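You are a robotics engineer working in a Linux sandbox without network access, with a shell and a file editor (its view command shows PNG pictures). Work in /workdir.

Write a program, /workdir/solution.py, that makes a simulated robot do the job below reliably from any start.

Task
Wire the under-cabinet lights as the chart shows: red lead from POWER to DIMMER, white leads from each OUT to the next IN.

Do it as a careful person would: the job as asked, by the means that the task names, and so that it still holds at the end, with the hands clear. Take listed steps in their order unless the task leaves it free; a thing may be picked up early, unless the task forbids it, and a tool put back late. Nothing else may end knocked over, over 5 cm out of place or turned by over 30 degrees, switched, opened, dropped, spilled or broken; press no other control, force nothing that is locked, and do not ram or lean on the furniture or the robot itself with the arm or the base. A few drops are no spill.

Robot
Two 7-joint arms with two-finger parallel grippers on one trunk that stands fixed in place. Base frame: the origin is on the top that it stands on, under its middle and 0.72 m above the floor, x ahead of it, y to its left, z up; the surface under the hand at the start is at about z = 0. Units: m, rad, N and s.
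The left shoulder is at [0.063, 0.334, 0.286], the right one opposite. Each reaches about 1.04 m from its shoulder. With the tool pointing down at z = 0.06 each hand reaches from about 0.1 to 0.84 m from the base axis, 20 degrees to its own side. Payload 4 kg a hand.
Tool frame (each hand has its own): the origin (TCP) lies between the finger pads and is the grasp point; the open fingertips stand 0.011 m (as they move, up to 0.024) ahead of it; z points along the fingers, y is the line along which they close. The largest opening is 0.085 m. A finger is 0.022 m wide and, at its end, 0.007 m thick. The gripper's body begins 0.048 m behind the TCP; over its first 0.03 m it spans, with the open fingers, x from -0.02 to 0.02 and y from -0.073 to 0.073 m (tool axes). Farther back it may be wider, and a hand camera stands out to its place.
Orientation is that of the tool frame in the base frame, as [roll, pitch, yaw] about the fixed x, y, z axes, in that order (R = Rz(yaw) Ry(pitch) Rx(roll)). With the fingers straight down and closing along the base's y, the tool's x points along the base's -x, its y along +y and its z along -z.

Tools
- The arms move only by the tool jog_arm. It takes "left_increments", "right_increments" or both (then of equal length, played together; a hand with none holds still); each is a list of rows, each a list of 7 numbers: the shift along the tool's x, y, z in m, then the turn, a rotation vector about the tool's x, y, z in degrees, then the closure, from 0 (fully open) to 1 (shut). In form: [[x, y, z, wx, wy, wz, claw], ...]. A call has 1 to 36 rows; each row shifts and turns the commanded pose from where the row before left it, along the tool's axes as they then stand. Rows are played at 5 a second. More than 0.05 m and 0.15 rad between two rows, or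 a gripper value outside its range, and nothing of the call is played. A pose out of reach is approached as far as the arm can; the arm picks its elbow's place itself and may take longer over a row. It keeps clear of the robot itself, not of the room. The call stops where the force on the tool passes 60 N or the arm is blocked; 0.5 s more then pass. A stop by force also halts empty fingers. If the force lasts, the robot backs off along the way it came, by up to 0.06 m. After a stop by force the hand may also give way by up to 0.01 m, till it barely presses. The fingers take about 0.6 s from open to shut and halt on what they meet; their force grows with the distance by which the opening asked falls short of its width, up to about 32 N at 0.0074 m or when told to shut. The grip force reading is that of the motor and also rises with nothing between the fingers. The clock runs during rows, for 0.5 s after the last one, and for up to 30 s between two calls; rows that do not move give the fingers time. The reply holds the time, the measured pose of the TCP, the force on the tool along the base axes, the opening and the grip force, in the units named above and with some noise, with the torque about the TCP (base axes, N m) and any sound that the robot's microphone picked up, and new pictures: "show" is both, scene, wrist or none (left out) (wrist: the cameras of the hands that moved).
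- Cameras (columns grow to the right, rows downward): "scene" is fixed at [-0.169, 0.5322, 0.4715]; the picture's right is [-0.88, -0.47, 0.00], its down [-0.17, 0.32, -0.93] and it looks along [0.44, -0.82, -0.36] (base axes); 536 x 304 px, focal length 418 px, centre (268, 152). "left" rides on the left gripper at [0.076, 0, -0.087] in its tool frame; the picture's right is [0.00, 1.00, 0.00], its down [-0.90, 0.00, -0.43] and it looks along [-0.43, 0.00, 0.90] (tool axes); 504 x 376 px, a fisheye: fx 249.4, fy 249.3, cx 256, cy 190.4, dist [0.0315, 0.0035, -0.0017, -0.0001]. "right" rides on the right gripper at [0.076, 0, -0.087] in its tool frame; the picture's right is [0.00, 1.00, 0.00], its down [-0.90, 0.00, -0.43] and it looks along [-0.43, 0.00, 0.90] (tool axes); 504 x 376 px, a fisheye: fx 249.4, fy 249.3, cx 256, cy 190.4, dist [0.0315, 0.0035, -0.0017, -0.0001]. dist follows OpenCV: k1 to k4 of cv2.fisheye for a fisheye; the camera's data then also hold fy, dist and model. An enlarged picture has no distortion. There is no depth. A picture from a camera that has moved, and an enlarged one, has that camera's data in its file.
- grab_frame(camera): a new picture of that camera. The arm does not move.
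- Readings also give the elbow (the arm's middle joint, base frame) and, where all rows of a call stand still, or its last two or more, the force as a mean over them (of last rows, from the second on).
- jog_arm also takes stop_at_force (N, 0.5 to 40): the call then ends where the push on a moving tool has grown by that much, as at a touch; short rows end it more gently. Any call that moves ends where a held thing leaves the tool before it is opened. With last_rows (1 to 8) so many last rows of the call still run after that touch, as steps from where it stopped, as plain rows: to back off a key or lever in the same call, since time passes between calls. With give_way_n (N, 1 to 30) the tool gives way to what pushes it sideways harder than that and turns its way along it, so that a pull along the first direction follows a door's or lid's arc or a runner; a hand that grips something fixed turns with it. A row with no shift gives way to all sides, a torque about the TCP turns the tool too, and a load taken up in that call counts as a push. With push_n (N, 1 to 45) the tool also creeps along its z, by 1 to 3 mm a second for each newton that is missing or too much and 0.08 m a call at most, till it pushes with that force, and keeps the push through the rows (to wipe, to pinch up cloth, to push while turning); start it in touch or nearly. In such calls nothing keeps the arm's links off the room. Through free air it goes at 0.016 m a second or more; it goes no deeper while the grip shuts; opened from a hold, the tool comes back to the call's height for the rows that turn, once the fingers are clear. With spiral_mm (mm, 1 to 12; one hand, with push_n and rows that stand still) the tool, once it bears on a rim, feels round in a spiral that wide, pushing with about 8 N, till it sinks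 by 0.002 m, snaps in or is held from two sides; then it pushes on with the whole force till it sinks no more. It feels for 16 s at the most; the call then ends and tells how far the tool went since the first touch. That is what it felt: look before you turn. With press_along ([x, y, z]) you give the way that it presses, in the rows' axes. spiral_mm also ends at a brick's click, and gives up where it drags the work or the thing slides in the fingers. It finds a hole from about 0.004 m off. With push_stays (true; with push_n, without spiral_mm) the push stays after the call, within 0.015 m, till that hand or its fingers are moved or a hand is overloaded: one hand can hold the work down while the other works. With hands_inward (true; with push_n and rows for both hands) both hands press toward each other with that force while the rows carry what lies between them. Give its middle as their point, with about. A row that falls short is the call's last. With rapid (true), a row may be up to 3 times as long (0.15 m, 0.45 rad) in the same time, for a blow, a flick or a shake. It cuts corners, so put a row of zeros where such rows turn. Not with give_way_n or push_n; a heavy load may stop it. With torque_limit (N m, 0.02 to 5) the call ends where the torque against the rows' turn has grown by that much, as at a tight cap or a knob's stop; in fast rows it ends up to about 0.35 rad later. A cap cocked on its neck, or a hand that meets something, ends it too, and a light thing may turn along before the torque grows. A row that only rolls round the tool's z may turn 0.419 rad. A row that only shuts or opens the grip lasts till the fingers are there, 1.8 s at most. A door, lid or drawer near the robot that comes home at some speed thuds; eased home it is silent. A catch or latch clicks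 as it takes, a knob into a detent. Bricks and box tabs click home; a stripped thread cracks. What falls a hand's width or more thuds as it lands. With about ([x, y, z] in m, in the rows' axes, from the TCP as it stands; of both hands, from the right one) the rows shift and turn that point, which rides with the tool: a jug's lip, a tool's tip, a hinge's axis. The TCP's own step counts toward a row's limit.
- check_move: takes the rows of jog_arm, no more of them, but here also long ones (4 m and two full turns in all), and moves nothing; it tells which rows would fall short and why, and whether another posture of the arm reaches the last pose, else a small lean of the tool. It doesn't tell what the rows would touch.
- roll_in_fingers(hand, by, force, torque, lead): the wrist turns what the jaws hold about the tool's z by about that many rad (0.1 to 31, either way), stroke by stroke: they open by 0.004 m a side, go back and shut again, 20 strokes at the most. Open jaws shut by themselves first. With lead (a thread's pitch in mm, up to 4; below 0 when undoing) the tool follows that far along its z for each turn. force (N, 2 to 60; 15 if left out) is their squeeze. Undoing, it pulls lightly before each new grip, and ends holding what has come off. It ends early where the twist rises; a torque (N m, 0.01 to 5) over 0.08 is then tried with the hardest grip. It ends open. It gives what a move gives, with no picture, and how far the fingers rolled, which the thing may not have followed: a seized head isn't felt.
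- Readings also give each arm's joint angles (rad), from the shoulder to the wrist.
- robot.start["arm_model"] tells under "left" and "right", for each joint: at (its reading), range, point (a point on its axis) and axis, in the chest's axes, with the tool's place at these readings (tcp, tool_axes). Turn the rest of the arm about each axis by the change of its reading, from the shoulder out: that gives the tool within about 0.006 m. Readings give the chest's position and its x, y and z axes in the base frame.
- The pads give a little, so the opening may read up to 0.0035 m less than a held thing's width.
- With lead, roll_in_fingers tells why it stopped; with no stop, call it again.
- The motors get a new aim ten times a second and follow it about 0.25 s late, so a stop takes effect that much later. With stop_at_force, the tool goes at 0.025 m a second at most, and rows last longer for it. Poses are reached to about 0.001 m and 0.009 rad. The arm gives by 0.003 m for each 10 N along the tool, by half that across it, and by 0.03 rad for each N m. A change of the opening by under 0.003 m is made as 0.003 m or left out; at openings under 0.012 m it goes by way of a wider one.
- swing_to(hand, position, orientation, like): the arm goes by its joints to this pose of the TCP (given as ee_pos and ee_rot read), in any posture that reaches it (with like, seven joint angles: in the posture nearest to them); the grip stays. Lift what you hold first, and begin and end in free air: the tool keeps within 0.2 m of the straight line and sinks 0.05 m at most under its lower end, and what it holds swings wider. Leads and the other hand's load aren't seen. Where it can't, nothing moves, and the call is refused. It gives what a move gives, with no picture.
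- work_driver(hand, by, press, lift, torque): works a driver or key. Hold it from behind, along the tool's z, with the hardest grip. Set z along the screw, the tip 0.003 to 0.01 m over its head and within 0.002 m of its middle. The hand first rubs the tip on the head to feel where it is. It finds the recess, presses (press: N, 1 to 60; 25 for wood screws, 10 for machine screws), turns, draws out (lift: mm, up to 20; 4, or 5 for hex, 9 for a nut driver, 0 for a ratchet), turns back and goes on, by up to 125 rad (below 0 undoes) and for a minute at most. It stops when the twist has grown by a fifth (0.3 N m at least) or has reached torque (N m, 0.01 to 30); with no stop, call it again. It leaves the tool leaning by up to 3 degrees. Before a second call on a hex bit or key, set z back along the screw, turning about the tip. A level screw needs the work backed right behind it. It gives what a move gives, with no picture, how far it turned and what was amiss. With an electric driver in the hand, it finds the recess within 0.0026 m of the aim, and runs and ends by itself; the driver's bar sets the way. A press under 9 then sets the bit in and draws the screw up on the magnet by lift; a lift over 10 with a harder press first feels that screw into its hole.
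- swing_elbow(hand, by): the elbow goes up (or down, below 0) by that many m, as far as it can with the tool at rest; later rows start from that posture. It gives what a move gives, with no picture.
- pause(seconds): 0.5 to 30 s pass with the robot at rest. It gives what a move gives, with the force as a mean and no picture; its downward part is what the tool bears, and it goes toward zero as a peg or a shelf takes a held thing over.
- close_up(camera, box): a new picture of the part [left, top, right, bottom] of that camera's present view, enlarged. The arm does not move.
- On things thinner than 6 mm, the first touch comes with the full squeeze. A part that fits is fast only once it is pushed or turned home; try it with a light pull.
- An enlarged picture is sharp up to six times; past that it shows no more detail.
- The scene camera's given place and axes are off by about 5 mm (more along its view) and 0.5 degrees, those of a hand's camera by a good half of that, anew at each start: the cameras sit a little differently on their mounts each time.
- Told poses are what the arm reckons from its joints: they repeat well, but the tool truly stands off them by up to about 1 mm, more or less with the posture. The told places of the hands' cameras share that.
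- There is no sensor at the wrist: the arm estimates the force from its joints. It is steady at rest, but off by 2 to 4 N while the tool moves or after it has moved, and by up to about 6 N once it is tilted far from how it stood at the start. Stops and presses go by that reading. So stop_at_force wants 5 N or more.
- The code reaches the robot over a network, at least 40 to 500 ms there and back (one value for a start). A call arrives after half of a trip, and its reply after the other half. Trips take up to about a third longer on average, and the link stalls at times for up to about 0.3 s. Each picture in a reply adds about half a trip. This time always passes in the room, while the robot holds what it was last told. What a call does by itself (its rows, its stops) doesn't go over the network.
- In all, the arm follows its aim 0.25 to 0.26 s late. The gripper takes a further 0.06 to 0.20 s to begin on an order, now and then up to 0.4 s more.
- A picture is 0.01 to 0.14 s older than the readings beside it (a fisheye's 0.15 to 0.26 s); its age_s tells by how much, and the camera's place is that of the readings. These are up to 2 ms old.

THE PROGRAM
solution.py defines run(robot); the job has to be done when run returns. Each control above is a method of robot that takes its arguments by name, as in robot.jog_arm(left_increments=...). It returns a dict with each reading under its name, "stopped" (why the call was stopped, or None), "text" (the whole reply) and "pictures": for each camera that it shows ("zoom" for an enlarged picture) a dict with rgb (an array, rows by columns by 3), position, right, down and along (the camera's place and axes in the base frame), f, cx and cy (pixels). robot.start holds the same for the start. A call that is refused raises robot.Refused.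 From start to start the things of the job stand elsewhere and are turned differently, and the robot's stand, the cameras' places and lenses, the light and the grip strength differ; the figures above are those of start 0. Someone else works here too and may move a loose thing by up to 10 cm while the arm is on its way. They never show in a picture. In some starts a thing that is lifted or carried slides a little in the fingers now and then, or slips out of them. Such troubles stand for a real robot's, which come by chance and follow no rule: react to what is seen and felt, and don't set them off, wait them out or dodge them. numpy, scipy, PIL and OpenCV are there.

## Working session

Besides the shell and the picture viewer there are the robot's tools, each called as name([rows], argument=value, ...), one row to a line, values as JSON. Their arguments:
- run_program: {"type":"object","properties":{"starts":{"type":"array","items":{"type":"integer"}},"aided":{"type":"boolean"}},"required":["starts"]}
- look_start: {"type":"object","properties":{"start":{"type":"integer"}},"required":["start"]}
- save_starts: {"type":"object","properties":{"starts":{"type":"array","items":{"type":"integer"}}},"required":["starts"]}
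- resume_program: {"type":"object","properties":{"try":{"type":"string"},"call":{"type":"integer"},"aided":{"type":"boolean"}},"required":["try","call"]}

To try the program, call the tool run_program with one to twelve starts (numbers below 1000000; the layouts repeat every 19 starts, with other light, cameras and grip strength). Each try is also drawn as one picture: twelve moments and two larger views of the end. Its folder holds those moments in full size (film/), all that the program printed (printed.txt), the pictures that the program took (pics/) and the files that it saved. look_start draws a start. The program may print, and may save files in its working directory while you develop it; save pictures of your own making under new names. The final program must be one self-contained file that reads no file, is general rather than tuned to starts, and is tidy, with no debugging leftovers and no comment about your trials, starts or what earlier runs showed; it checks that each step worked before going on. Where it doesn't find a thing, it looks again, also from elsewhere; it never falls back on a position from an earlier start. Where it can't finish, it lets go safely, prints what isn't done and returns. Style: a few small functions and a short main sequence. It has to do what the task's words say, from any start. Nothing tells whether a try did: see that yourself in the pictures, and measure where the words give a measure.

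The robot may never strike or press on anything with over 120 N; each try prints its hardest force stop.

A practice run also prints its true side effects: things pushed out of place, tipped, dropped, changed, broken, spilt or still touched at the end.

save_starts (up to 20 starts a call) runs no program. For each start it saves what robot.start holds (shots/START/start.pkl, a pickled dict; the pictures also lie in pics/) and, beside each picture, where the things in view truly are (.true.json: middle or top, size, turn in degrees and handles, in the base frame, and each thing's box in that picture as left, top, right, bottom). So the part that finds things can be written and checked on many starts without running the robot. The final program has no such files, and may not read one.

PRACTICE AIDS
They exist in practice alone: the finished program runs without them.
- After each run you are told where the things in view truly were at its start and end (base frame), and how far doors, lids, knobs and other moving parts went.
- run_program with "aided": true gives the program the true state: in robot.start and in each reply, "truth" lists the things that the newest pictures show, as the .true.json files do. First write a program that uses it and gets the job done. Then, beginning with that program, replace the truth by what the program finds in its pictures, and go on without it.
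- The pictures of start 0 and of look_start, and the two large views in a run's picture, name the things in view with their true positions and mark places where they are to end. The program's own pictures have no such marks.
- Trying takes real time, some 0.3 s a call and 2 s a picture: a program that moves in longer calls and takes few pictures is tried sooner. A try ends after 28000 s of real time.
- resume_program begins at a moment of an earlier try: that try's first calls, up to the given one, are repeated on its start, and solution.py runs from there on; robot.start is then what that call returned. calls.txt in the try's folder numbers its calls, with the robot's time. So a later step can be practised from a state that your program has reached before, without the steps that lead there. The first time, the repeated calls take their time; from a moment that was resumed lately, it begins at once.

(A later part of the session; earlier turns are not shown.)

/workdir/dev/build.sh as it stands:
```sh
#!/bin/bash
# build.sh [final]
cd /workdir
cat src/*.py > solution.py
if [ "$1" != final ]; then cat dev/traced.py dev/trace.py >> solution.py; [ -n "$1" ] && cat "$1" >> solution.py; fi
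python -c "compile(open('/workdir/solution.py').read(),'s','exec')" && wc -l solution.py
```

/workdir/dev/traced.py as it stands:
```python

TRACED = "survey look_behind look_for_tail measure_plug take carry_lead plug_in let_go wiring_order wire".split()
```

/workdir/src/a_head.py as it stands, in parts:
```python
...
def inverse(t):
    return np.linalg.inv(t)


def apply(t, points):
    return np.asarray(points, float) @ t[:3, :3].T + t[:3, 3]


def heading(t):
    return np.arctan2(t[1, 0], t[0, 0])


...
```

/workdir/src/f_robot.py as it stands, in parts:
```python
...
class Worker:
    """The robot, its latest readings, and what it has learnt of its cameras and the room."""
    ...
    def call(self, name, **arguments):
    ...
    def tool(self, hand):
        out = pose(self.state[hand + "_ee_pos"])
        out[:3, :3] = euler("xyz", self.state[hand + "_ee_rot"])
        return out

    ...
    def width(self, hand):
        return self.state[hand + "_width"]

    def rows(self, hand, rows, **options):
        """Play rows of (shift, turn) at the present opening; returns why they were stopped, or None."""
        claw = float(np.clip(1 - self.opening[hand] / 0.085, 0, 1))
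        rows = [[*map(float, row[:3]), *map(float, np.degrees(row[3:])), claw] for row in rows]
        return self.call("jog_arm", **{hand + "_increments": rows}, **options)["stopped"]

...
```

```bash
cd /workdir && ls runs | tail -4; for d in runs/018_*; do echo == $d; grep -h "press\|^!!\|REFUSED\|>> take" $d/log.txt | grep -v "press from" | cut -c1-250; done
```

```text
018_start0
018_start1
018_start12
018_start5
== runs/018_start0
>> take [1.3 right DIMMER IN side1 lean0 roll0 plug(u0.4900 v0.1530 z0.0066 h-0)] red
   press 66 -6.1:11 -5.6:16 -4.6:20 -0.6:18* -0.6:20* -0.7:1* end [-0.7 -0.  -1.1 -2.   2.   2.5] [-0.5  1.6 -3.7]
>> take [0.8 right POWER OUT side1 lean0 roll0 plug(u0.0250 v-0.2540 z0.0066 h-60)] red
!! wire no free way for the right arm
>> take [0.8 right POWER OUT side1 lean0 roll0 plug(u0.0260 v-0.2630 z0.0066 h-75)] red
!! wire no free way for the right arm
== runs/018_start1
>> take [1.5 right DIMMER IN side1 lean0 roll0 plug(u0.4380 v0.1260 z0.0066 h0)] red
   press 65 -5.7:11 -5.3:16 -4.3:19 -0.9:17* -0.1:18* -0.1:-2* end [-0.1 -0.  -0.9  0.   1.   0.3] [ 2.5  2.2 -1.3]
>> take [0.5 right POWER OUT side1 lean0 roll0 plug(u-0.1980 v-0.1450 z0.0066 h-172)] red
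   press 94 -6.1:8 -4.9:12 -4.1:15 -3.4:18 0.4:17* 0.5:22* 0.5:1* end [ 0.5  0.1 -1.   5.  -0.   1.2] [-1.4  1.3  0.1]
>> take [1.5 right DIMMER OUT side1 lean0 roll-12 plug(u0.1650 v0.2290 z0.0066 h0)] white
   press 129 -5.3:10 -3.0:13 -0.5:14* -0.5:19* -0.5:-1* end [-0.5  0.2 -0.7 -3.7  2.8 -3.6] [ 0.6 -0.6 -4.8]
>> take [1.3 left 1 IN side1 lean0 roll0 plug(u0.0904 v-0.2691 z0.0065 h-67)] white
   press 174 -7.5:7 -6.2:10 -5.7:12 -4.9:15 -4.6:18 -0.8:17* -0.8:18* -0.7:0* end [-0.7  0.1 -0.9 -2.2 -4.  -5.8] [-0.5 -3.5 -3.8]
>> take [2.9 left 1 OUT side1 lean0 roll-12 plug(u0.0870 v0.1230 z0.0065 h-7)] white
   press 208 -8.0:7 -7.0:9 -6.1:12 -5.6:14 -1.8:14* -1.8:15* -1.8:1* end [-1.8 -0.3  0.2  0.2  0.9  3.2] [-1.4 -0.7 -4.7]
>> take [2.1 left 2 IN side1 lean0 roll-36 plug(u0.0530 v-0.2370 z0.0065 h-142)] white
   press 241 -8.8:5 -8.1:7 -7.3:9 -6.9:12 -6.3:14 -3.8:15 -2.1:16* -2.1:17* -2.0:1* end [-2.   0.4 -0.5 -6.7  0.  -0.9] [-0.9  0.8 -3.9]
>> take [2.7 right 2 OUT side1 lean24 roll24 plug(u0.1130 v0.1740 z0.0065 h-180)] white
!! plug_in something is in the way before the socket
!! wire something is in the way before the socket
!! wire no white plug is to be seen that a hand can take there
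== runs/018_start12
>> take [1.3 right POWER OUT side-1 lean0 roll0 plug(u0.2060 v0.1310 z0.0065 h-180)] red
   press 63 -6.4:7 -5.7:11 -4.9:14 -0.4:12* -0.4:15* -0.4:0* end [-0.4 -0.3 -1.   2.   4.   3.2] [-0.2 -2.3 -3.2]
>> take [0.6 right DIMMER IN side1 lean0 roll0 plug(u-0.0590 v-0.2500 z0.0065 h-52)] red
   press 93 -7.2:9 -6.0:13 -5.4:17 -4.7:20 -0.7:18* -0.7:21* -0.6:-2* end [-0.6 -0.5 -0.9  4.   3.   5.7] [ 1.7 -1.3 -4.2]
>> take [0.9 right DIMMER OUT side1 lean0 roll0 plug(u0.0290 v0.1740 z0.0065 h-0)] white
   press 126 -5.9:5 -4.9:8 -2.2:8 -0.4:10* -0.5:13* -0.4:-0* end [-0.4 -0.2 -0.7 -1.2  7.   0.3] [ 0.2 -0.5 -2.8]
>> take [0.6 right 1 IN side1 lean0 roll0 plug(u0.0770 v-0.2660 z0.0065 h-67)] white
   press 154 -6.8:6 -5.9:9 -5.0:12 -4.0:15 -0.7:14* -0.3:16* -0.2:2* end [-0.2 -0.3 -0.3  2.   5.  -6. ] [-1.7  1.6 -2.7]
>> take [0.9 right 1 OUT side1 lean0 roll0 plug(u-0.2540 v0.1520 z0.0065 h-180)] white
   press 190 -8.0:6 -7.3:9 -6.5:12 -5.7:15 -5.2:17 -2.0:18* -0.9:18* -0.8:1* end [-0.8 -0.4 -1.   2.   5.  -5.9] [-1.2 -2.4 -2.6]
>> take [0.6 right 2 IN side1 lean0 roll0 plug(u0.2090 v-0.2580 z0.0065 h-67)] white
   press 218 -5.7:4 -4.3:7 -3.4:8 -0.1:8* -0.0:10* 0.0:1* end [ 0.  -0.5 -0.5 -3.   4.   6.5] [-0.7  0.4 -3.1]
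>> take [1.4 right 2 OUT side1 lean12 roll-12 plug(u0.1580 v0.2450 z0.0065 h172)] white
   press 249 -5.8:5 -4.9:7 -4.0:9 -0.3:8* -0.3:11* -0.2:1* end [-0.2 -0.1 -0.7 -6.3 -3.1  0.2] [-0.6 -1.  -0.8]
>> take [0.8 right 3 IN side1 lean-15 roll-12 plug(u0.3060 v-0.2770 z0.0065 h-83)] white
   press 280 -6.8:4 -6.3:7 -5.4:8 -4.8:11 -4.3:13 -3.8:16 0.7:14* 0.7:16* 0.7:-2* end [ 0.7 -0.1 -1.1 -1.3 -2.   1.7] [ 2.1 -0.  -1.7]
== runs/018_start5
>> take [1.5 left DIMMER IN side1 lean0 roll12 plug(u0.3560 v0.2500 z0.0064 h0)] red
   press 67 -7.8:6 -7.1:9 -6.4:11 -5.9:14 -5.1:17 -4.7:19 -1.5:18* -0.4:20* -0.5:1* end [-0.5  0.3 -0.4 -7.4  0.8  2.9] [-0.9 -0.6  1.5]
!! look_for_tail the loose end of the lead in DIMMER IN is not to be seen
!! wire the loose end of the lead in DIMMER IN is not to be seen
>> take [0.9 left POWER OUT side1 lean0 roll24 plug(u0.0270 v-0.2550 z0.0064 h-60)] red
   press 103 -7.2:5 -6.1:8 -5.7:10 -5.3:11 -4.4:14 -4.0:16 -0.8:16* -0.7:18* -0.6:2* end [-0.6  0.3 -0.2 -2.7  4.1  3. ] [-2.4  0.3 -1.8]
>> take [1.0 left 1 IN side1 lean0 roll0 plug(u0.1690 v0.1850 z0.0064 h-172)] white
   press 135 -7.0:7 -6.6:10 -5.7:12 -3.5:13 -1.1:14* -1.2:17* -1.1:-1* end [-1.1  0.3 -0.3  6.  -4.   4.9] [ 0.5  3.9 -2.1]
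>> take [0.6 left DIMMER OUT side1 lean0 roll0 plug(u0.0970 v-0.2740 z0.0064 h-83)] white
   press 163 -6.6:7 -5.6:9 -2.5:9* -1.4:9* -1.5:3* end [-1.5  0.7  0.6 -1.   0.  -0.7] [-2.7  1.   2.5]
>> take [1.3 left 2 IN side-1 lean0 roll0 plug(u0.0940 v0.1180 z0.0064 h-8)] white
   press 196 -5.5:8 -4.2:9 -3.6:13 -3.1:17 -2.5:20 1.8:19* 1.8:22* 1.9:3* end [ 1.9  0.8 -1.   0.   6.  -2.8] [-3.3  0.7 -1.6]
>> take [0.6 left 1 OUT side1 lean0 roll0 plug(u0.1970 v-0.2700 z0.0064 h-112)] white
   press 225 -7.8:9 -7.0:12 -6.1:15 -5.7:17 -5.3:20 -1.1:20* -1.1:22* -1.0:1* end [-1.   0.6 -0.6  5.2  3.  -3.1] [-1.   2.4 -0.7]
>> take [1.3 left 3 IN side1 lean24 roll0 plug(u-0.0010 v0.1640 z0.0064 h0)] white
   press 259 -8.9:8 -7.8:13 -7.1:16 -6.7:19 -6.4:23 -6.0:26 -2.2:27* -2.1:29* -2.0:2* end [-2.   0.3 -0.7 -0.   3.   1.3] [-1.8  2.7 -1.4]
>> take [0.6 left 2 OUT side1 lean0 roll0 plug(u0.3170 v-0.2640 z0.0064 h-120)] white
   press 286 -6.6:9 -5.7:13 -1.9:11* -1.8:14* -1.7:0* end [-1.7  0.6 -0.5 -1.  -4.  -5.4] [-0.3  1.9 -3. ]
```

View /workdir/runs/018_start1/film.png

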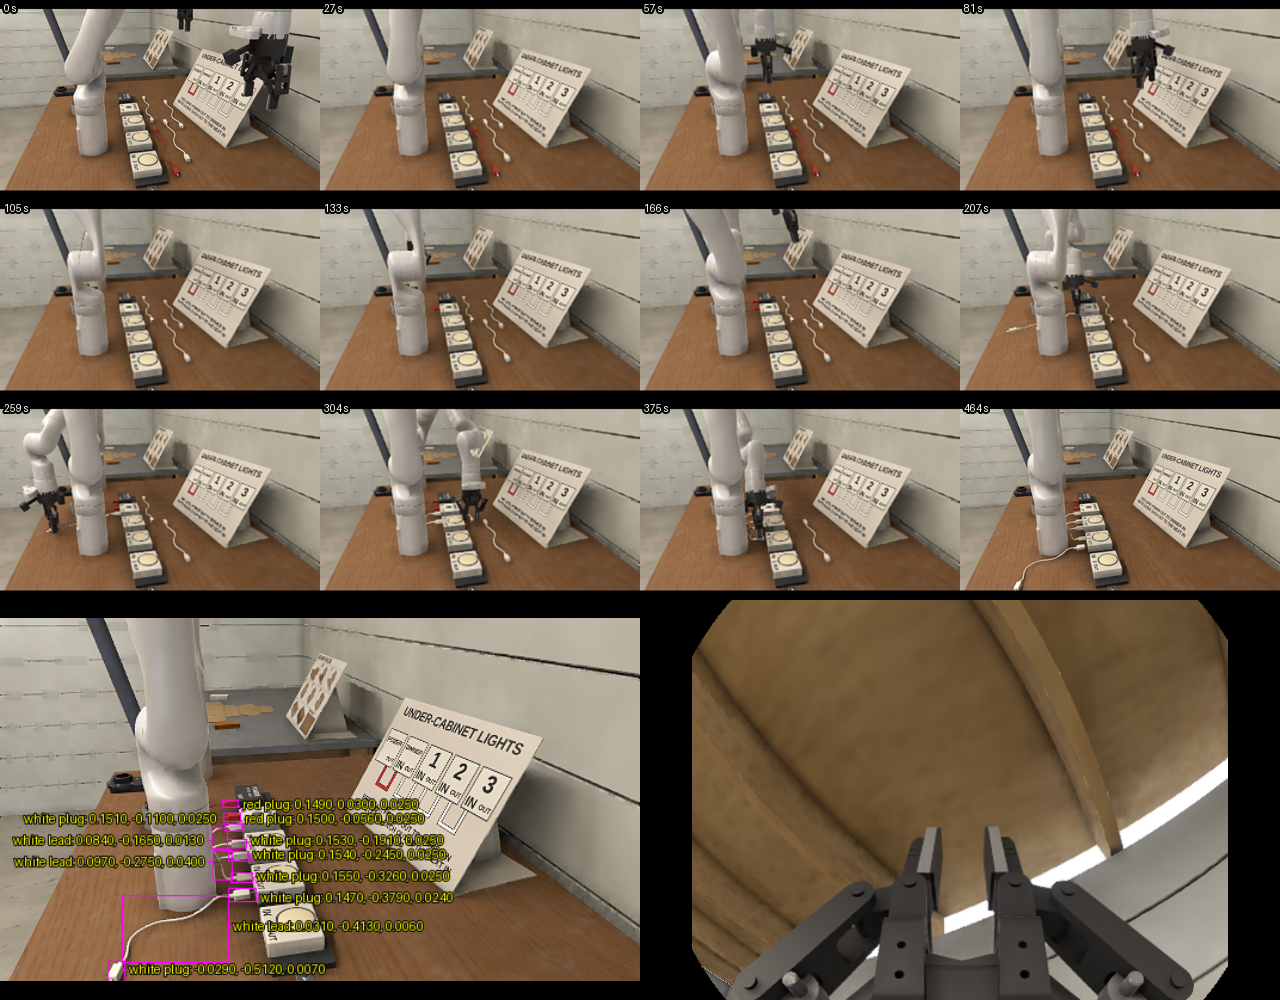

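```bash
cd /workdir
grep -n "" runs/018_start1/log.txt | sed -n '/>> take \[2.9/,$p' | cut -c1-260 | grep -v grab_frame | head -120; cat dev/ld.py
```

```text
212:>> take [2.9 left 1 OUT side1 lean0 roll-12 plug(u0.0870 v0.1230 z0.0065 h-7)] white
213:181 t299 swing l [0.2895, -0.1648, 0.0949] [1.14, 0.77, 0.0, 1.44, 0.0, 0.94, 0.54] dq 0.01 [0.7, -2.0, -1.0] 0.0216 
214:182 t300 jog l 2 {} [0.2895, -0.1648, 0.0949] [1.14, 0.76, 0.01, 1.44, 0.0, 0.94, 0.55] [0.4, -1.9, -1.0] 0.0315 
215:>> measure_plug left white
217:185 close_up left
218:   fit plug 0.84 [1.7, 0.5, 0.0, -0.5, -0.1, 91.0]
219:<< measure_plug (u0.0858 v0.1233 z0.0065 h-2) cpu 0.1
220:186 t303 jog l 4 {} [0.289, -0.1633, 0.0405] [1.14, 0.85, 0.02, 1.48, -0.03, 0.82, 0.48] [1.5, -1.3, 0.8] 0.0315 
221:187 t304 jog l 4 {'stop_at_force': 10} [0.2896, -0.1638, 0.0252] [1.15, 0.87, 0.02, 1.49, -0.02, 0.78, 0.47] [2.6, -1.0, -0.9] 0.0315 
222:188 t306 jog l 2 {} [0.2896, -0.1639, 0.0255] [1.15, 0.87, 0.02, 1.49, -0.02, 0.78, 0.47] [2.5, -1.0, -0.6] 0.0128 
223:189 close_up left
224:190 t307 jog l 3 {} [0.2894, -0.1631, 0.0851] [1.14, 0.77, 0.02, 1.46, -0.01, 0.91, 0.46] [0.9, -0.6, -1.4] 0.0128 
225:<< take [-0.0015  0.      0.019  -3.138  -0.0031 -0.0031] cpu 0.1
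226:>> carry_lead [2.9 left 1 OUT side1 lean0 roll-12 plug(u0.0870 v0.1230 z0.0065 h-7)]
227:191 t309 swing l [0.2927, -0.1293, 0.3734] [1.01, 0.29, 0.0, 1.34, -0.17, 1.26, 0.7] dq 0.03 [1.5, -0.1, -1.2] 0.0128 
228:192 t313 swing l [0.1398, -0.154, 0.3697] [1.36, 0.26, -0.01, 1.39, -0.06, 1.27, -0.54] dq 0.02 [-0.1, -0.9, -0.9] 0.0128 
229:193 t318 swing l [-0.0044, -0.1332, 0.3676] [1.74, 0.22, 0.0, 1.44, 0.04, 1.28, -1.77] dq 0.02 [0.7, -1.1, 0.0] 0.0132 
230:194 t319 swing l [0.004, -0.1385, 0.2776] [1.71, 0.28, 0.0, 1.65, 0.04, 1.01, -1.75] dq 0.01 [-1.1, 0.3, 1.7] 0.0132 
231:195 t320 swing l [0.0805, -0.1872, 0.2029] [1.53, 0.45, 0.0, 1.66, -0.01, 0.83, -1.55] dq 0.02 [-0.6, -1.5, 0.3] 0.0132 
232:196 t322 swing l [0.1655, -0.2407, 0.1037] [1.37, 0.71, 0.0, 1.55, -0.06, 0.68, -1.35] dq 0.01 [-0.4, -1.8, 0.6] 0.0132 
233:<< carry_lead None cpu 0.0
234:>> plug_in [2.9 left 1 OUT side1 lean0 roll-12 plug(u0.0870 v0.1230 z0.0065 h-7)]
235:198 close_up left
236:199 t324 jog l 2 {} [0.1428, -0.2413, 0.0721] [1.41, 0.75, 0.0, 1.59, -0.05, 0.6, -1.39] [0.0, -2.0, -2.4] 0.0128 
237:200 t326 jog l 6 {'stop_at_force': 10} [0.1433, -0.2401, 0.0431] [1.41, 0.8, 0.0, 1.6, -0.06, 0.53, -1.39] [0.6, -0.2, -1.6] 0.0128 
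238:201 t327 jog l 1 {} [0.1419, -0.2422, 0.0464] [1.42, 0.8, 0.01, 1.6, -0.06, 0.54, -1.4] [0.0, -0.1, -0.6] 0.0128 
239:   press from [-11.7  -1.5   1.6  -1.7  -3.4   4.3]
240:   press 208 -8.0:7 -7.0:9 -6.1:12 -5.6:14 -1.8:14* -1.8:15* -1.8:1* end [-1.8 -0.3  0.2  0.2  0.9  3.2] [-1.4 -0.7 -4.7]
241:<< plug_in None cpu 0.0
242:>> let_go left
243:209 t336 jog l 2 {} [0.1519, -0.2412, 0.0448] [1.4, 0.8, 0.0, 1.6, -0.06, 0.54, -1.38] [-0.9, 0.1, 1.0] 0.0216 
244:210 t338 jog l 4 {} [0.1512, -0.2272, 0.1154] [1.4, 0.66, 0.01, 1.6, -0.06, 0.68, -1.38] [0.1, -1.9, -0.4] 0.0216 
245:<< let_go None cpu 0.0
246:>> look_for_tail white 1 OUT 0
247:211 t342 swing l [0.0155, -0.1227, 0.1972] [1.69, 0.31, 0.0, 1.9, 0.05, 0.68, -0.18] dq 0.01 [-1.4, -1.9, -2.6] 0.0216 
249:<< look_for_tail (u0.0530 v-0.2370 z0.0065 h-142) cpu 0.7
250:>> take [2.1 left 2 IN side1 lean0 roll-36 plug(u0.0530 v-0.2370 z0.0065 h-142)] white
251:214 t348 swing l [-0.0325, -0.1466, 0.1258] [1.51, 0.58, -0.37, 1.76, 0.3, 0.76, 0.88] dq 0.02 [0.3, -1.0, -0.7] 0.0216 
252:215 t351 swing l [-0.0707, -0.1427, 0.0946] [1.44, 0.76, -0.66, 1.65, 0.56, 0.93, 1.73] dq 0.02 [0.3, -1.5, -0.5] 0.0216 
253:216 t352 jog l 2 {} [-0.0707, -0.1427, 0.0947] [1.43, 0.78, -0.68, 1.64, 0.58, 0.94, 1.72] [0.4, -1.5, -0.5] 0.0315 
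254:>> measure_plug left white
256:219 close_up left
257:   fit plug 0.86 [-2.1, -0.4, -0.0, 0.4, -0.1, 55.5]
258:<< measure_plug (u0.0514 v-0.2364 z0.0065 h-139) cpu 0.1
259:220 t355 jog l 3 {} [-0.0694, -0.1408, 0.0405] [1.46, 0.86, -0.61, 1.68, 0.63, 0.82, 1.62] [0.4, -1.1, -0.9] 0.0315 
260:221 t356 jog l 4 {'stop_at_force': 10} [-0.0701, -0.1399, 0.0248] [1.49, 0.88, -0.58, 1.69, 0.66, 0.78, 1.59] [-0.2, -1.3, -0.7] 0.0315 
261:222 t358 jog l 2 {} [-0.07, -0.14, 0.025] [1.49, 0.88, -0.58, 1.69, 0.66, 0.78, 1.59] [0.0, -1.3, -0.4] 0.0128 
262:223 close_up left
263:224 t359 jog l 3 {} [-0.0691, -0.1412, 0.086] [1.43, 0.78, -0.66, 1.66, 0.59, 0.9, 1.65] [-0.3, -1.6, -1.1] 0.0128 
264:<< take [-0.0013  0.      0.0185  3.136   0.0056 -0.0047] cpu 0.2
265:225 t363 swing l [0.0915, -0.1597, 0.1366] [1.31, 0.48, -0.13, 1.92, -0.24, 0.48, 1.01] dq 0.03 [-1.9, -3.7, -0.2] 0.0132 
266:226 t365 swing l [0.1847, -0.2244, 0.1343] [1.33, 0.57, 0.14, 1.82, -0.74, 0.44, 0.46] dq 0.06 [0.2, -1.9, -1.3] 0.0132 
267:227 t369 swing l [0.1669, -0.3146, 0.1007] [1.54, 0.75, 0.29, 1.75, -1.5, 0.29, -0.01] dq 0.04 [0.1, -0.4, -2.3] 0.0132 
268:>> plug_in [2.1 left 2 IN side1 lean0 roll-36 plug(u0.0530 v-0.2370 z0.0065 h-142)]
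269:229 close_up left
270:230 t371 jog l 2 {} [0.1458, -0.315, 0.0691] [1.57, 0.8, 0.27, 1.78, -1.82, 0.27, 0.27] [1.3, -0.8, -1.4] 0.0132 
271:231 t373 jog l 6 {'stop_at_force': 10} [0.1439, -0.3151, 0.0401] [1.62, 0.87, 0.35, 1.79, -2.0, 0.34, 0.41] [2.3, -1.4, -0.5] 0.0132 
272:232 t374 jog l 1 {} [0.144, -0.3149, 0.0402] [1.63, 0.87, 0.37, 1.8, -2.03, 0.36, 0.44] [1.9, -2.0, -5.2] 0.0132 
273:   press from [-11.6   0.5  -0.5  -6.7   2.3   4.5]
274:   press 241 -8.8:5 -8.1:7 -7.3:9 -6.9:12 -6.3:14 -3.8:15 -2.1:16* -2.1:17* -2.0:1* end [-2.   0.4 -0.5 -6.7  0.  -0.9] [-0.9  0.8 -3.9]
275:<< plug_in None cpu 0.1
276:>> let_go left
277:242 t385 jog l 2 {} [0.1536, -0.3151, 0.0411] [1.61, 0.87, 0.36, 1.8, -2.01, 0.36, 0.44] [-0.4, -0.6, -0.6] 0.0216 
278:243 t386 jog l 4 {} [0.1527, -0.2735, 0.0978] [1.59, 0.69, 0.34, 1.92, -1.89, 0.32, 0.38] [-0.8, -1.4, -1.3] 0.0216 
279:<< let_go None cpu 0.0
280:<< wire None cpu 4.8
281:>> wire white 0
282:>> look_behind white 0
283:244 t389 swing l [0.2474, -0.2991, 0.1384] [1.36, 0.8, 0.48, 1.5, -1.17, 0.86, -0.38] dq 0.04 [-1.2, -2.8, 0.5] 0.0216 
284:245 t392 swing l [0.1989, -0.2649, 0.2189] [1.31, 0.72, 0.22, 1.15, -0.45, 1.23, -0.84] dq 0.03 [-0.5, -1.2, -3.7] 0.0216 
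285:246 t395 swing l [0.2943, -0.2157, 0.3566] [1.29, 0.66, 0.0, 0.79, 0.24, 1.63, -1.29] dq 0.02 [0.5, -0.2, 0.3] 0.0216 
287:<< look_behind [[0.97 (u0.1130 v0.1740 z0.0065 h-180)] [0.97 (u0.3800 v0.1790 z0.0065 h0)]] cpu 2.1
288:>> take [2.7 right 2 OUT side1 lean24 roll24 plug(u0.1130 v0.1740 z0.0065 h-180)] white
289:249 t402 swing l [0.6377, -0.075, 0.8572] [0.65, 0.33, 0.01, 0.64, 0.11, 0.62, -0.96] dq 0.04 [-0.9, -2.0, 2.4] 0.0216 
290:250 t406 swing l [0.2408, 0.3304, 1.2902] [0.0, 0.0, 0.0, 0.5, 0.0, -0.4, -0.64] dq 0.12 [-2.1, -0.1, 1.2] 0.0216 
291:251 t408 swing r [0.6183, -0.1168, 0.9951] [0.45, 0.11, 0.09, 0.92, 0.11, 0.1, -0.48] dq 0.03 [-0.7, 0.7, -1.1] 0.0216 
292:252 t411 swing r [0.5815, 0.0836, 0.522] [0.68, 0.23, -0.05, 1.34, 0.21, 0.6, -0.2] dq 0.01 [-2.1, -1.5, 1.1] 0.0216 
293:253 t414 swing r [0.3397, -0.1622, 0.091] [0.82, 0.59, -0.0, 1.98, 0.37, 0.92, 0.5] dq 0.03 [-2.2, 0.9, 1.3] 0.0216 
294:254 t415 jog r 2 {} [0.3398, -0.162, 0.091] [0.79, 0.58, -0.03, 1.98, 0.39, 0.92, 0.48] [-2.1, 1.0, 0.9] 0.0315 
295:>> measure_plug right white
297:257 close_up right
298:   fit plug 0.88 [2.6, -1.6, 0.0, 0.9, 0.6, 16.8]
299:<< measure_plug (u0.1154 v0.1746 z0.0065 h-179) cpu 0.1
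300:258 t418 jog r 4 {} [0.3402, -0.1861, 0.0417] [0.77, 0.68, -0.0, 2.06, 0.45, 0.75, 0.45] [-0.8, 1.1, 1.6] 0.0315 
301:259 t419 jog r 4 {'stop_at_force': 10} [0.3421, -0.1922, 0.0275] [0.77, 0.71, 0.02, 2.08, 0.48, 0.7, 0.43] [-1.9, -0.1, 0.2] 0.0315 
302:260 t420 jog r 2 {} [0.342, -0.1918, 0.0274] [0.77, 0.7, 0.02, 2.09, 0.48, 0.68, 0.43] [-2.5, 0.2, 1.2] 0.0128 
303:261 close_up right
304:262 t422 jog r 3 {} [0.3411, -0.1923, 0.0881] [0.76, 0.56, 0.0, 2.06, 0.42, 0.86, 0.52] [-0.2, 0.0, 0.1] 0.0128 
305:<< take [ 0.0021  0.      0.0209  3.069   0.003  -0.6445] cpu 0.3
306:>> carry_lead [2.7 right 2 OUT side1 lean24 roll24 plug(u0.1130 v0.1740 z0.0065 h-180)]
307:263 t424 swing r [0.3406, -0.2264, 0.377] [0.47, -0.0, 0.0, 1.65, 0.11, 1.54, 1.12] dq 0.02 [-1.1, 1.8, 0.2] 0.0128 
308:264 t427 swing r [0.3168, -0.4097, 0.3668] [-0.12, 0.03, -0.01, 1.67, 0.17, 1.64, 1.2] dq 0.27 [-3.3, -1.1, 0.0] 0.0128 
309:265 t430 swing r [0.1976, -0.5276, 0.3645] [-0.68, 0.07, -0.01, 1.69, 0.23, 1.74, 1.28] dq 0.04 [0.2, -0.4, 1.7] 0.0128 
310:266 t432 swing r [0.0452, -0.5464, 0.369] [-1.24, 0.1, -0.0, 1.72, 0.29, 1.83, 1.35] dq 0.09 [-0.8, -0.3, 0.2] 0.0132 
311:267 t433 swing r [0.0519, -0.5386, 0.2784] [-1.21, 0.18, -0.0, 1.94, 0.26, 1.55, 1.25] dq 0.04 [-0.1, -1.2, 0.6] 0.0132 
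312:268 t435 swing r [0.109, -0.4676, 0.204] [-0.95, 0.23, -0.0, 2.18, 0.13, 1.3, 0.99] dq 0.02 [-0.1, -1.2, 2.1] 0.0132 
313:269 t437 swing r [0.1715, -0.3877, 0.1047] [-0.62, 0.48, -0.0, 2.34, -0.07, 0.91, 0.79] dq 0.02 [-0.1, -0.3, 0.4] 0.0128 
314:<< carry_lead None cpu 0.1
315:>> plug_in [2.7 right 2 OUT side1 lean24 roll24 plug(u0.1130 v0.1740 z0.0065 h-180)]
316:271 close_up right
317:272 t439 jog r 2 {} [0.1495, -0.3878, 0.0725] [-0.67, 0.56, 0.0, 2.42, -0.04, 0.74, 0.82] [-0.6, -0.4, -0.7] 0.0128 
318:273 t441 jog r 6 {'stop_at_force': 10} [0.15, -0.3886, 0.0445] [-0.66, 0.66, -0.0, 2.43, -0.04, 0.63, 0.82] [-2.0, -1.1, -1.3] 0.0128 stopped in row 6 (right hand): the force on the tool changed by as much as was asked; the commanded pose now lies on the r
319:!! plug_in something is in the way before the socket
320:!! wire something is in the way before the socket
321:>> let_go right
322:274 t442 jog r 2 {} [0.1498, -0.3887, 0.0453] [-0.66, 0.66, -0.0, 2.43, -0.04, 0.63, 0.82] [-1.8, 0.0, 1.6] 0.0221 
323:275 t444 jog r 4 {} [0.1783, -0.4133, 0.1041] [-0.67, 0.49, 0.0, 2.28, -0.03, 0.95, 0.81] [-0.8, 0.5, 0.1] 0.0221 
324:<< let_go None cpu 0.0
325:>> wire white 1
326:>> look_behind white 1
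327:276 t446 swing r [0.2925, -0.3653, 0.1406] [-0.08, 0.36, 0.0, 2.13, 0.06, 1.0, 0.15] dq 0.0 [-1.1, 1.3, 1.4] 0.0216 
328:277 t449 swing r [0.3535, -0.2123, 0.2056] [0.51, 0.23, 0.0, 1.97, 0.15, 1.06, -0.51] dq 0.05 [0.1, -1.5, 2.2] 0.0216 
329:278 t452 swing r [0.2883, -0.0292, 0.2972] [1.1, 0.1, -0.0, 1.82, 0.24, 1.12, -1.17] dq 0.09 [-0.8, -2.4, 0.9] 0.0216 
331:<< look_behind [] cpu 2.1
332:!! wire no white plug is to be seen that a hand can take there
333:>> let_go right
334:281 t456 jog r 2 {} [0.2886, -0.0295, 0.2972] [1.01, 0.1, -0.09, 1.82, 0.25, 1.12, -1.18] [-0.8, -2.4, 1.0] 0.0216 
335:282 t457 jog r 4 {} [0.2711, -0.0291, 0.3652] [1.03, 0.04, -0.12, 1.66, 0.23, 1.34, -1.16] [-0.8, 1.1, 0.1] 0.0216 
336:<< let_go None cpu 0.0
337:283 t461 swing r [0.5711, -0.0195, 0.8496] [0.52, 0.02, -0.06, 1.08, 0.12, 0.47, -0.87] dq 0.16 [-1.9, 1.1, 0.3] 0.0216 
import glob,pickle,sys,os
src=''.join(open(f).read() for f in sorted(glob.glob('/workdir/src/*.py')))
exec(compile(src,'src','exec'))
np.set_printoptions(precision=4,suppress=True,linewidth=170)
def toolof(st,h):
    T=np.eye(4);T[:3,:3]=Rotation.from_euler('xyz',st[h+'_ee_rot']).as_matrix();T[:3,3]=st[h+'_ee_pos'];return T
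def mk(p,st,h,corr=np.eye(4),table=None):
    v=View(p,toolof(st,h),st[h+'_width'],corr,table);v.hand=h
    return v
def survey_views(s):
    d=glob.glob(f'/workdir/runs/00[67]_start{s}')[0];out=[]
    for f in sorted(glob.glob(d+'/p0*.pkl')):
        p,st,_=pickle.load(open(f,'rb'));out.append(mk(p,st,f.split('_')[-1][:-4]))
    return out
def draw(v,P,col=(0,255,0),im=None,k=1):
    if im is None: im=cv2.resize(v.rgb.astype(np.uint8),None,fx=k,fy=k,interpolation=cv2.INTER_CUBIC)
    for u in v.project(np.asarray(P)):
        u=(u+0.5)*k-0.5
        if 0<=u[0]<im.shape[1]-1 and 0<=u[1]<im.shape[0]-1: im[int(round(u[1])),int(round(u[0]))]=col
    return im
def sheet(ims,cols,f='/workdir/dev/s.png'):
    ims=[np.dstack([i]*3) if i.ndim==2 else i for i in ims]
    H=max(i.shape[0] for i in ims);W=max(i.shape[1] for i in ims)
    o=np.zeros(((len(ims)+cols-1)//cols*H,cols*W,3),np.uint8)
    for k,i in enumerate(ims): o[k//cols*H:k//cols*H+i.shape[0],k%cols*W:k%cols*W+i.shape[1]]=i
    cv2.imwrite(f,o[:,:,::-1])
def truth0(s):
    import json;T={}
    for c in ['scene','left','right']:
        for t in json.load(open(f'/workdir/shots/{s}/pics/000_{c}.true.json'))['things']: T[(t['name'],tuple(t['centre']))]=t
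    return list(T.values())
def loadv(f,table=None):
    d=pickle.load(open(f,'rb'));v=mk(d['p'],d['st'],d['hand'],d['mount'],table);v.d=d;v.name=os.path.basename(f)[:-4];return v
def views_of(run):
    out=[];tab={}
    for f in sorted(glob.glob(f'/workdir/runs/{run}*/v*.pkl'),key=lambda f:int(os.path.basename(f)[1:-4])):
        d=pickle.load(open(f,'rb'));z=d['p'].get('model')!='fisheye'
        try: v=loadv(f,tab.get(d['hand']) if z else None)
        except Exception: v=loadv(f,np.zeros(3))
        tab[d['hand']]=v.table;out.append(v)
    return out
def label(v,im=None):
    im=v.rgb.astype(np.uint8).copy() if im is None else im
    cv2.putText(im,v.name+' '+(v.d['step'][-1] if v.d['step'] else ''),(5,18),0,0.6,(255,255,0),2);return im
```

```bash
cd /workdir
grep -n "" runs/018_start0/log.txt | sed -n '/>> carry_lead/,$p' | cut -c1-200 | grep -v grab_frame | head -70; cat > dev/t16.py <<'E'
exec(open('/workdir/dev/ld.py').read())
R=pickle.load(open('/workdir/dev/rails.pkl','rb'))
for s in range(19):
    I=inverse(R[s]);print(s,*[apply(I,p)[:2].round(3) for p in [(0.06,0.33,0),(-0.01,0,0),(0.06,-0.33,0)]],round(np.degrees(heading(R[s]))))
E
python dev/t16.py
```

```text
57:>> carry_lead [1.3 right DIMMER IN side1 lean0 roll0 plug(u0.4900 v0.1530 z0.0066 h-0)]
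58:47 t89 swing r [0.3368, -0.5019, 0.3758] [-0.56, 0.03, -0.0, 1.61, -0.0, 1.5, -0.89] dq 0.05 [-0.3, 0.1, -1.3] 0.0128 
59:48 t91 swing r [0.3648, -0.3514, 0.3815] [-0.01, -0.03, 0.06, 1.66, -0.0, 1.5, -1.09] dq 0.26 [-1.2, 0.3, -1.1] 0.0128 
60:49 t94 swing r [0.3218, -0.2138, 0.3845] [0.49, -0.1, 0.08, 1.7, -0.01, 1.49, -1.31] dq 0.09 [-0.1, -0.1, -0.6] 0.0128 
61:50 t96 swing r [0.2244, -0.1197, 0.3871] [0.99, -0.16, 0.09, 1.75, -0.01, 1.49, -1.53] dq 0.06 [0.2, 0.4, -0.5] 0.0128 
62:51 t98 swing r [0.0775, -0.0777, 0.3782] [1.52, -0.17, 0.02, 1.78, -0.01, 1.49, -1.74] dq 0.09 [0.4, 0.5, -0.7] 0.0132 
63:52 t100 swing r [-0.0623, -0.1226, 0.3684] [2.1, -0.17, 0.0, 1.82, -0.0, 1.5, -1.97] dq 0.1 [-0.7, 0.6, -0.3] 0.0132 
64:53 t102 swing r [-0.0532, -0.1183, 0.2784] [2.06, -0.12, 0.0, 2.07, -0.0, 1.19, -1.93] dq 0.11 [0.0, 1.3, 0.6] 0.0132 
65:54 t104 swing r [0.0292, -0.0817, 0.2035] [1.69, 0.01, -0.0, 2.23, -0.0, 0.9, -1.57] dq 0.09 [-2.1, 0.5, -0.1] 0.0132 
66:55 t105 swing r [0.1206, -0.0407, 0.1039] [1.36, 0.33, -0.0, 2.28, -0.0, 0.53, -1.24] dq 0.01 [-0.5, 1.3, -1.3] 0.0128 
67:<< carry_lead None cpu 0.2
68:>> plug_in [1.3 right DIMMER IN side1 lean0 roll0 plug(u0.4900 v0.1530 z0.0066 h-0)]
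69:57 close_up right
70:58 t108 jog r 2 {} [0.0974, -0.0433, 0.0736] [1.44, 0.41, 0.0, 2.33, 0.0, 0.4, -1.32] [-0.1, 0.1, -0.9] 0.0128 
71:59 t109 jog r 6 {'stop_at_force': 10} [0.098, -0.0433, 0.0456] [1.41, 0.49, -0.02, 2.36, -0.01, 0.29, -1.29] [-0.8, 0.4, -0.1] 0.0128 
72:60 t110 jog r 1 {} [0.0978, -0.0432, 0.0458] [1.44, 0.49, 0.0, 2.36, 0.0, 0.29, -1.31] [-0.8, 0.4, -0.1] 0.0128 
73:   press from [-11.    0.3   0.2  -2.   -2.    1.5]
74:   press 66 -6.1:11 -5.6:16 -4.6:20 -0.6:18* -0.6:20* -0.7:1* end [-0.7 -0.  -1.1 -2.   2.   2.5] [-0.5  1.6 -3.7]
75:<< plug_in None cpu 0.0
76:>> let_go right
77:67 t118 jog r 2 {} [0.108, -0.042, 0.0453] [1.41, 0.5, 0.01, 2.35, 0.01, 0.29, -1.28] [-0.6, 0.4, -0.1] 0.0221 
78:68 t120 jog r 4 {} [0.1078, -0.0429, 0.116] [1.41, 0.29, 0.0, 2.28, 0.01, 0.57, -1.28] [-0.5, 1.1, -0.8] 0.0221 
79:<< let_go None cpu 0.0
80:>> look_for_tail red DIMMER IN 0
81:69 t124 swing r [0.0865, -0.0645, 0.1572] [1.38, 0.12, 0.01, 2.31, -0.14, 0.68, -0.07] dq 0.07 [-0.1, 0.0, -1.4] 0.0221 
82:70 t129 swing r [0.0557, -0.0837, 0.1947] [1.35, -0.04, 0.01, 2.34, -0.28, 0.8, 1.15] dq 0.15 [-1.1, 0.1, -1.0] 0.0221 
83:71 t131 swing r [0.018, -0.1131, 0.1962] [1.42, -0.09, 0.0, 2.38, -0.33, 0.84, 1.68] dq 0.04 [0.0, -0.2, -0.6] 0.0221 
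85:<< look_for_tail (u0.0250 v-0.2540 z0.0066 h-60) cpu 0.8
86:>> take [0.8 right POWER OUT side1 lean0 roll0 plug(u0.0250 v-0.2540 z0.0066 h-60)] red
87:74 t134 swing r [0.0063, -0.1338, 0.1648] [1.64, -0.03, 0.05, 2.46, -0.24, 0.72, 1.69] dq 0.19 [-0.3, 0.8, 0.0] 0.0221 
88:75 t136 swing r [-0.0468, -0.1156, 0.1336] [1.87, 0.15, -0.07, 2.4, -0.12, 0.59, 1.61] dq 0.08 [-0.9, 0.1, 0.1] 0.0221 
89:76 t138 swing r [-0.1213, -0.1231, 0.0952] [2.29, 0.32, -0.0, 2.35, -0.0, 0.46, 1.5] dq 0.07 [0.6, 1.2, -0.8] 0.0221 
90:77 t139 jog r 2 {} [-0.1212, -0.123, 0.0951] [2.23, 0.33, -0.07, 2.35, 0.05, 0.47, 1.44] [0.5, 1.0, -0.7] 0.0319 
91:>> measure_plug right red
93:80 close_up right
94:   fit plug 0.84 [2.9, 0.5, -0.0, 5.2, -0.1, 105.0]
95:<< measure_plug (u0.0269 v-0.2573 z0.0066 h-54) cpu 0.1
96:81 t142 jog r 4 {} [-0.1238, -0.125, 0.0405] [2.24, 0.5, -0.07, 2.41, 0.13, 0.23, 1.48] [0.1, 2.2, -0.8] 0.0319 
97:82 t143 jog r 4 {'stop_at_force': 10} [-0.124, -0.125, 0.025] [2.27, 0.56, -0.04, 2.41, 0.14, 0.18, 1.45] [-0.4, 1.2, -0.4] 0.0319 
98:83 t145 jog r 2 {} [-0.124, -0.125, 0.025] [2.27, 0.56, -0.04, 2.41, 0.14, 0.18, 1.45] [-0.4, 1.3, -0.3] 0.0128 
99:84 close_up right
100:85 t146 jog r 3 {} [-0.1237, -0.1256, 0.0858] [2.21, 0.35, -0.1, 2.36, 0.07, 0.43, 1.53] [-0.3, 1.1, -1.7] 0.0128 
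101:<< take [-0.0021  0.      0.0185 -3.138   0.0054  0.0047] cpu 0.2
102:!! wire no free way for the right arm
103:>> let_go right
104:86 t148 jog r 2 {} [-0.1234, -0.1254, 0.0849] [2.21, 0.36, -0.1, 2.36, 0.07, 0.42, 1.53] [-0.4, 1.0, -1.6] 0.0221 
105:87 t150 jog r 4 {} [-0.1239, -0.1252, 0.1556] [2.16, 0.17, -0.15, 2.26, 0.03, 0.72, 1.57] [-1.2, 1.6, -2.0] 0.0221 
106:<< let_go None cpu 0.0
107:>> wire red 1
108:>> look_for_tail red DIMMER IN 1
109:88 t155 swing r [-0.0862, -0.1402, 0.1791] [2.31, -0.0, -0.08, 2.35, 0.17, 0.75, 0.1] dq 0.06 [-0.1, 0.2, -1.7] 0.0221 
110:89 t160 swing r [-0.0495, -0.1513, 0.1962] [2.45, -0.17, 0.0, 2.45, 0.32, 0.79, -1.37] dq 0.11 [0.1, 0.5, -0.6] 0.0221 
112:<< look_for_tail (u0.0260 v-0.2630 z0.0066 h-75) cpu 0.7
113:>> take [0.8 right POWER OUT side1 lean0 roll0 plug(u0.0260 v-0.2630 z0.0066 h-75)] red
114:92 t166 swing r [-0.097, -0.1424, 0.1508] [2.33, 0.08, -0.04, 2.39, 0.15, 0.63, -0.06] dq 0.01 [-0.4, 0.3, 0.1] 0.0221 
115:93 t170 swing r [-0.1295, -0.1253, 0.0949] [2.32, 0.33, -0.0, 2.34, -0.0, 0.47, 1.21] dq 0.07 [-0.5, -0.4, 0.1] 0.0221 
116:94 t172 jog r 2 {} [-0.1294, -0.1253, 0.0949] [2.26, 0.33, -0.06, 2.34, 0.05, 0.48, 1.16] [-0.5, -0.3, 0.2] 0.0319 
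117:>> measure_plug right red
119:97 close_up right
120:   fit plug 0.86 [1.5, -0.5, 0.0, -1.6, -0.2, 82.5]
121:<< measure_plug (u0.0269 v-0.2666 z0.0066 h-70) cpu 0.1
122:98 t174 jog r 4 {} [-0.1329, -0.1268, 0.0409] [2.27, 0.5, -0.06, 2.39, 0.11, 0.25, 1.18] [0.5, -0.6, -0.8] 0.0319 
123:99 t176 jog r 4 {'stop_at_force': 10} [-0.133, -0.1274, 0.0252] [2.29, 0.56, -0.05, 2.4, 0.12, 0.19, 1.17] [-0.2, 0.5, -0.1] 0.0319 
124:100 t177 jog r 2 {} [-0.133, -0.1269, 0.0252] [2.29, 0.56, -0.04, 2.41, 0.12, 0.17, 1.16] [0.1, 0.5, -0.9] 0.0128 
125:101 close_up right
126:102 t178 jog r 3 {} [-0.1324, -0.127, 0.0852] [2.27, 0.36, -0.08, 2.34, 0.07, 0.45, 1.21] [-0.8, 1.3, -1.0] 0.0128 
127:<< take [-0.0019  0.      0.0187  3.133  -0.0002  0.0047] cpu 0.1
128:!! wire no free way for the right arm
129:>> let_go right
130:103 t181 jog r 2 {} [-0.1326, -0.127, 0.0852] [2.27, 0.36, -0.08, 2.34, 0.07, 0.45, 1.21] [-0.6, 1.2, -0.8] 0.0221 
0 [-0.402 -0.011] [-0.084 -0.123] [ 0.252 -0.096] -83
1 [-0.417 -0.083] [-0.089 -0.162] [ 0.242 -0.101] -88
2 [-0.447 -0.043] [-0.124 -0.14 ] [ 0.211 -0.096] -85
3 [-0.36  -0.035] [-0.05  -0.167] [ 0.288 -0.162] -79
4 [-0.293  0.137] [-0.077 -0.122] [ 0.226 -0.271] -52
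5 [ 0.639 -0.234] [0.712 0.095] [0.644 0.426] -180
6 [-0.378 -0.121] [-0.044 -0.167] [ 0.28  -0.073] -94
7 [-0.36   0.164] [-0.156 -0.106] [ 0.139 -0.269] -49
8 [ 0.438 -0.248] [0.571 0.061] [0.568 0.399] -169
9 [-0.402  0.15 ] [-0.196 -0.117] [ 0.101 -0.277] -50
10 [ 0.553 -0.279] [0.652 0.043] [0.612 0.378] -175
11 [-0.353 -0.062] [-0.028 -0.153] [ 0.306 -0.104] -86
12 [-0.367  0.417] [-0.422  0.084] [-0.336 -0.243] -3
13 [-0.382 -0.033] [-0.068 -0.158] [ 0.269 -0.144] -80
14 [-0.409  0.385] [-0.45  0.05] [-0.351 -0.272] -5
15 [-0.346  0.361] [-0.35   0.024] [-0.216 -0.286] -11
16 [ 0.625 -0.238] [0.703 0.09 ] [0.642 0.422] -178
17 [-0.098 -0.193] [ 0.239 -0.182] [ 0.543 -0.035] -104
18 [-0.394 -0.039] [-0.074 -0.147] [ 0.262 -0.115] -83
```

View /workdir/runs/018_start0/film.png

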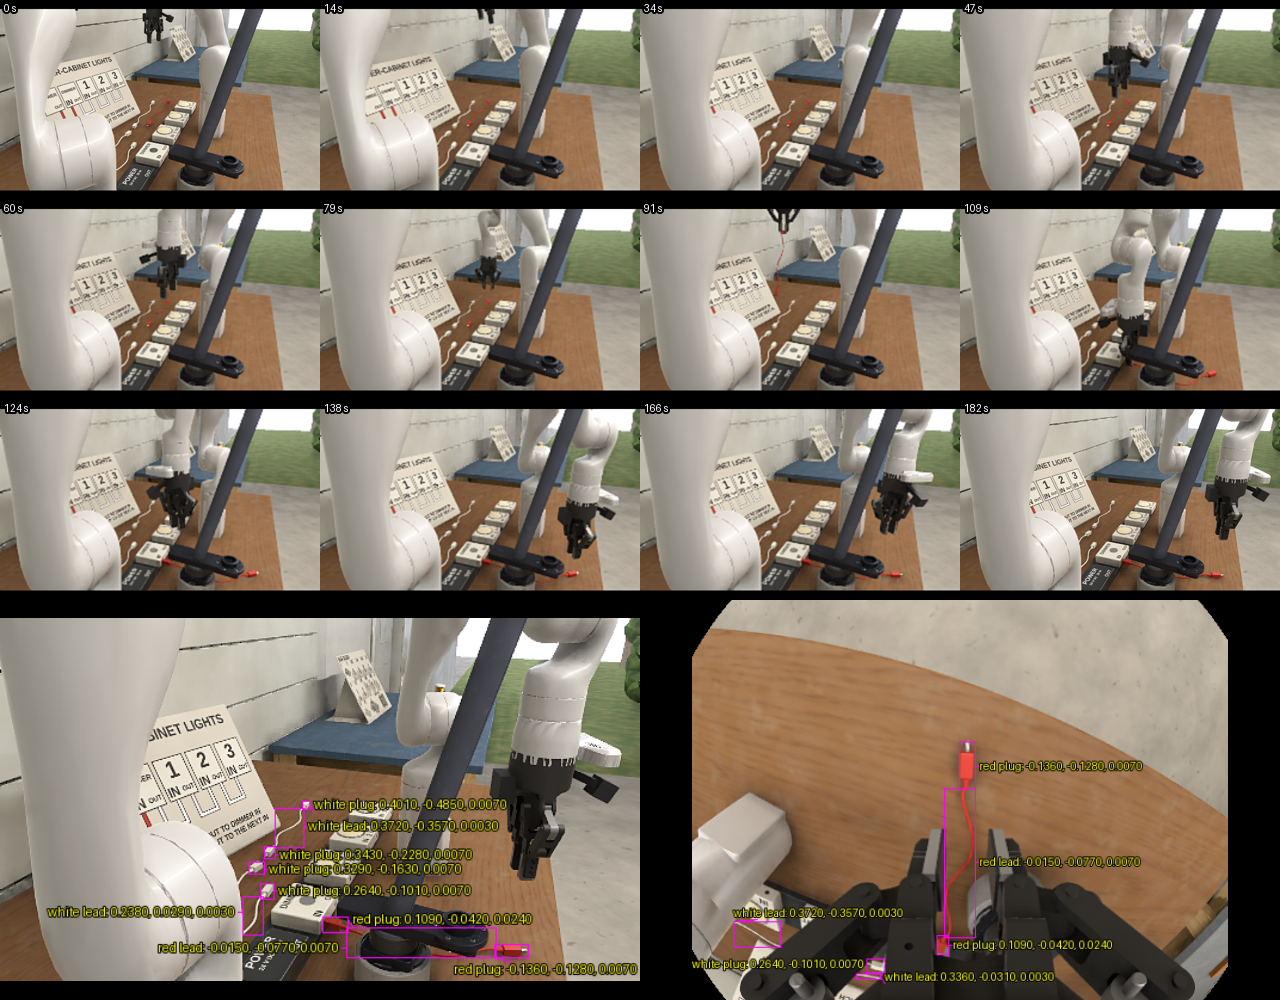

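```bash
cd /workdir && cat > dev/x2.py <<'E'

def run(robot):
    w = Worker.__new__(Worker); w.robot=robot; w.state=robot.start; w.opening={"right":0,"left":0.085}; w.heard=""; w.room=None; w.mount={"right":np.eye(4)}
    h="right"; T0=w.tool(h)
    def rep(tag):
        print(tag,w.tool(h)[:3,3], w.state[h+"_wrist_force"], w.state[h+"_torque"], w.width(h), w.heard)
    rep(0)
    for k in range(7):
        st=w.rows(h,[np.r_[T0[:3,:3].T@(0,0,-0.004),0,0,0]])
        rep(k)
    w.call("close_up",camera=h,box=[156,120,356,320])
E
dev/build.sh dev/x2.py
```

```text
1236 solution.py
```

resume_program(try="018_start1", call=272)

```text
start 1: the program ran to its end; ended at 444 s after 8 calls; force stops 0; side effects: undercab white3 lead a is still touched; undercab white1 lead is still touched; picture: runs/019_start1/film.png
truly, at the start (base frame, m): red lead middle [0.292, -0.383, 0.003]; red plug middle [0.286, -0.251, 0.007], turned -29.0 degrees; red plug middle [0.297, -0.514, 0.007], turned -13.0 degrees; white lead middle [0.292, -0.034, 0.003]; white plug middle [0.295, 0.098, 0.007], turned -23.0 degrees; white plug middle [0.289, -0.166, 0.007], turned -40.0 degrees; white lead middle [0.393, -0.109, 0.003]; white plug middle [0.392, 0.023, 0.007], turned -21.0 degrees; white plug middle [0.395, -0.24, 0.007], turned -38.0 degrees; white lead middle [0.344, -0.326, 0.003]; white plug middle [0.34, -0.195, 0.007], turned -20.0 degrees; white plug middle [0.349, -0.458, 0.007], turned -37.0 degrees; wiring chart middle [0.553, -0.201, 0.133], turned -80.0 degrees
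truly, at the end (base frame, m): red lead middle [0.081, -0.026, 0.013]; red plug middle [0.149, 0.03, 0.025], turned -117.0 degrees; red plug middle [0.15, -0.056, 0.025], turned -135.0 degrees; white lead middle [0.097, -0.275, 0.04]; white plug middle [0.155, -0.326, 0.025], turned -89.0 degrees; white plug middle [0.154, -0.245, 0.025], turned 96.0 degrees; white lead middle [0.084, -0.165, 0.013]; white plug middle [0.153, -0.191, 0.025], turned -142.0 degrees; white plug middle [0.151, -0.11, 0.025], turned 90.0 degrees; white lead middle [0.031, -0.414, 0.007]; white plug middle [0.147, -0.38, 0.025], turned 93.0 degrees; white plug middle [-0.028, -0.512, 0.007], turned 12.0 degrees; wiring chart middle [0.553, -0.201, 0.133], turned -80.0 degrees
0 [ 0.1495 -0.388   0.0724] [-0.6, -0.4, -0.7] [-0.06, 0.04, -0.25] 0.0128 
0 [ 0.1495 -0.3881  0.0692] [-0.4, -0.4, -1.2] [-0.01, 0.17, -0.12] 0.0128 
1 [ 0.1496 -0.388   0.0649] [0.4, -1.0, -0.3] [0.02, 0.09, -0.27] 0.0128 
2 [ 0.1496 -0.3881  0.0608] [-1.4, -0.3, 1.2] [-0.08, -0.24, -0.1] 0.0128 
3 [ 0.149  -0.3881  0.0566] [-1.5, 0.2, 1.4] [-0.16, 0.04, -0.09] 0.0128 
4 [ 0.1492 -0.3879  0.0531] [-3.3, -0.8, 2.2] [-0.14, 0.14, -0.2] 0.0128 
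5 [ 0.1493 -0.3881  0.0486] [-2.3, -0.7, 1.4] [0.07, 0.24, -0.18] 0.0128 
6 [ 0.1499 -0.3886  0.0446] [-1.4, -0.3, 1.8] [-0.09, -0.1, -0.27] 0.0128
```

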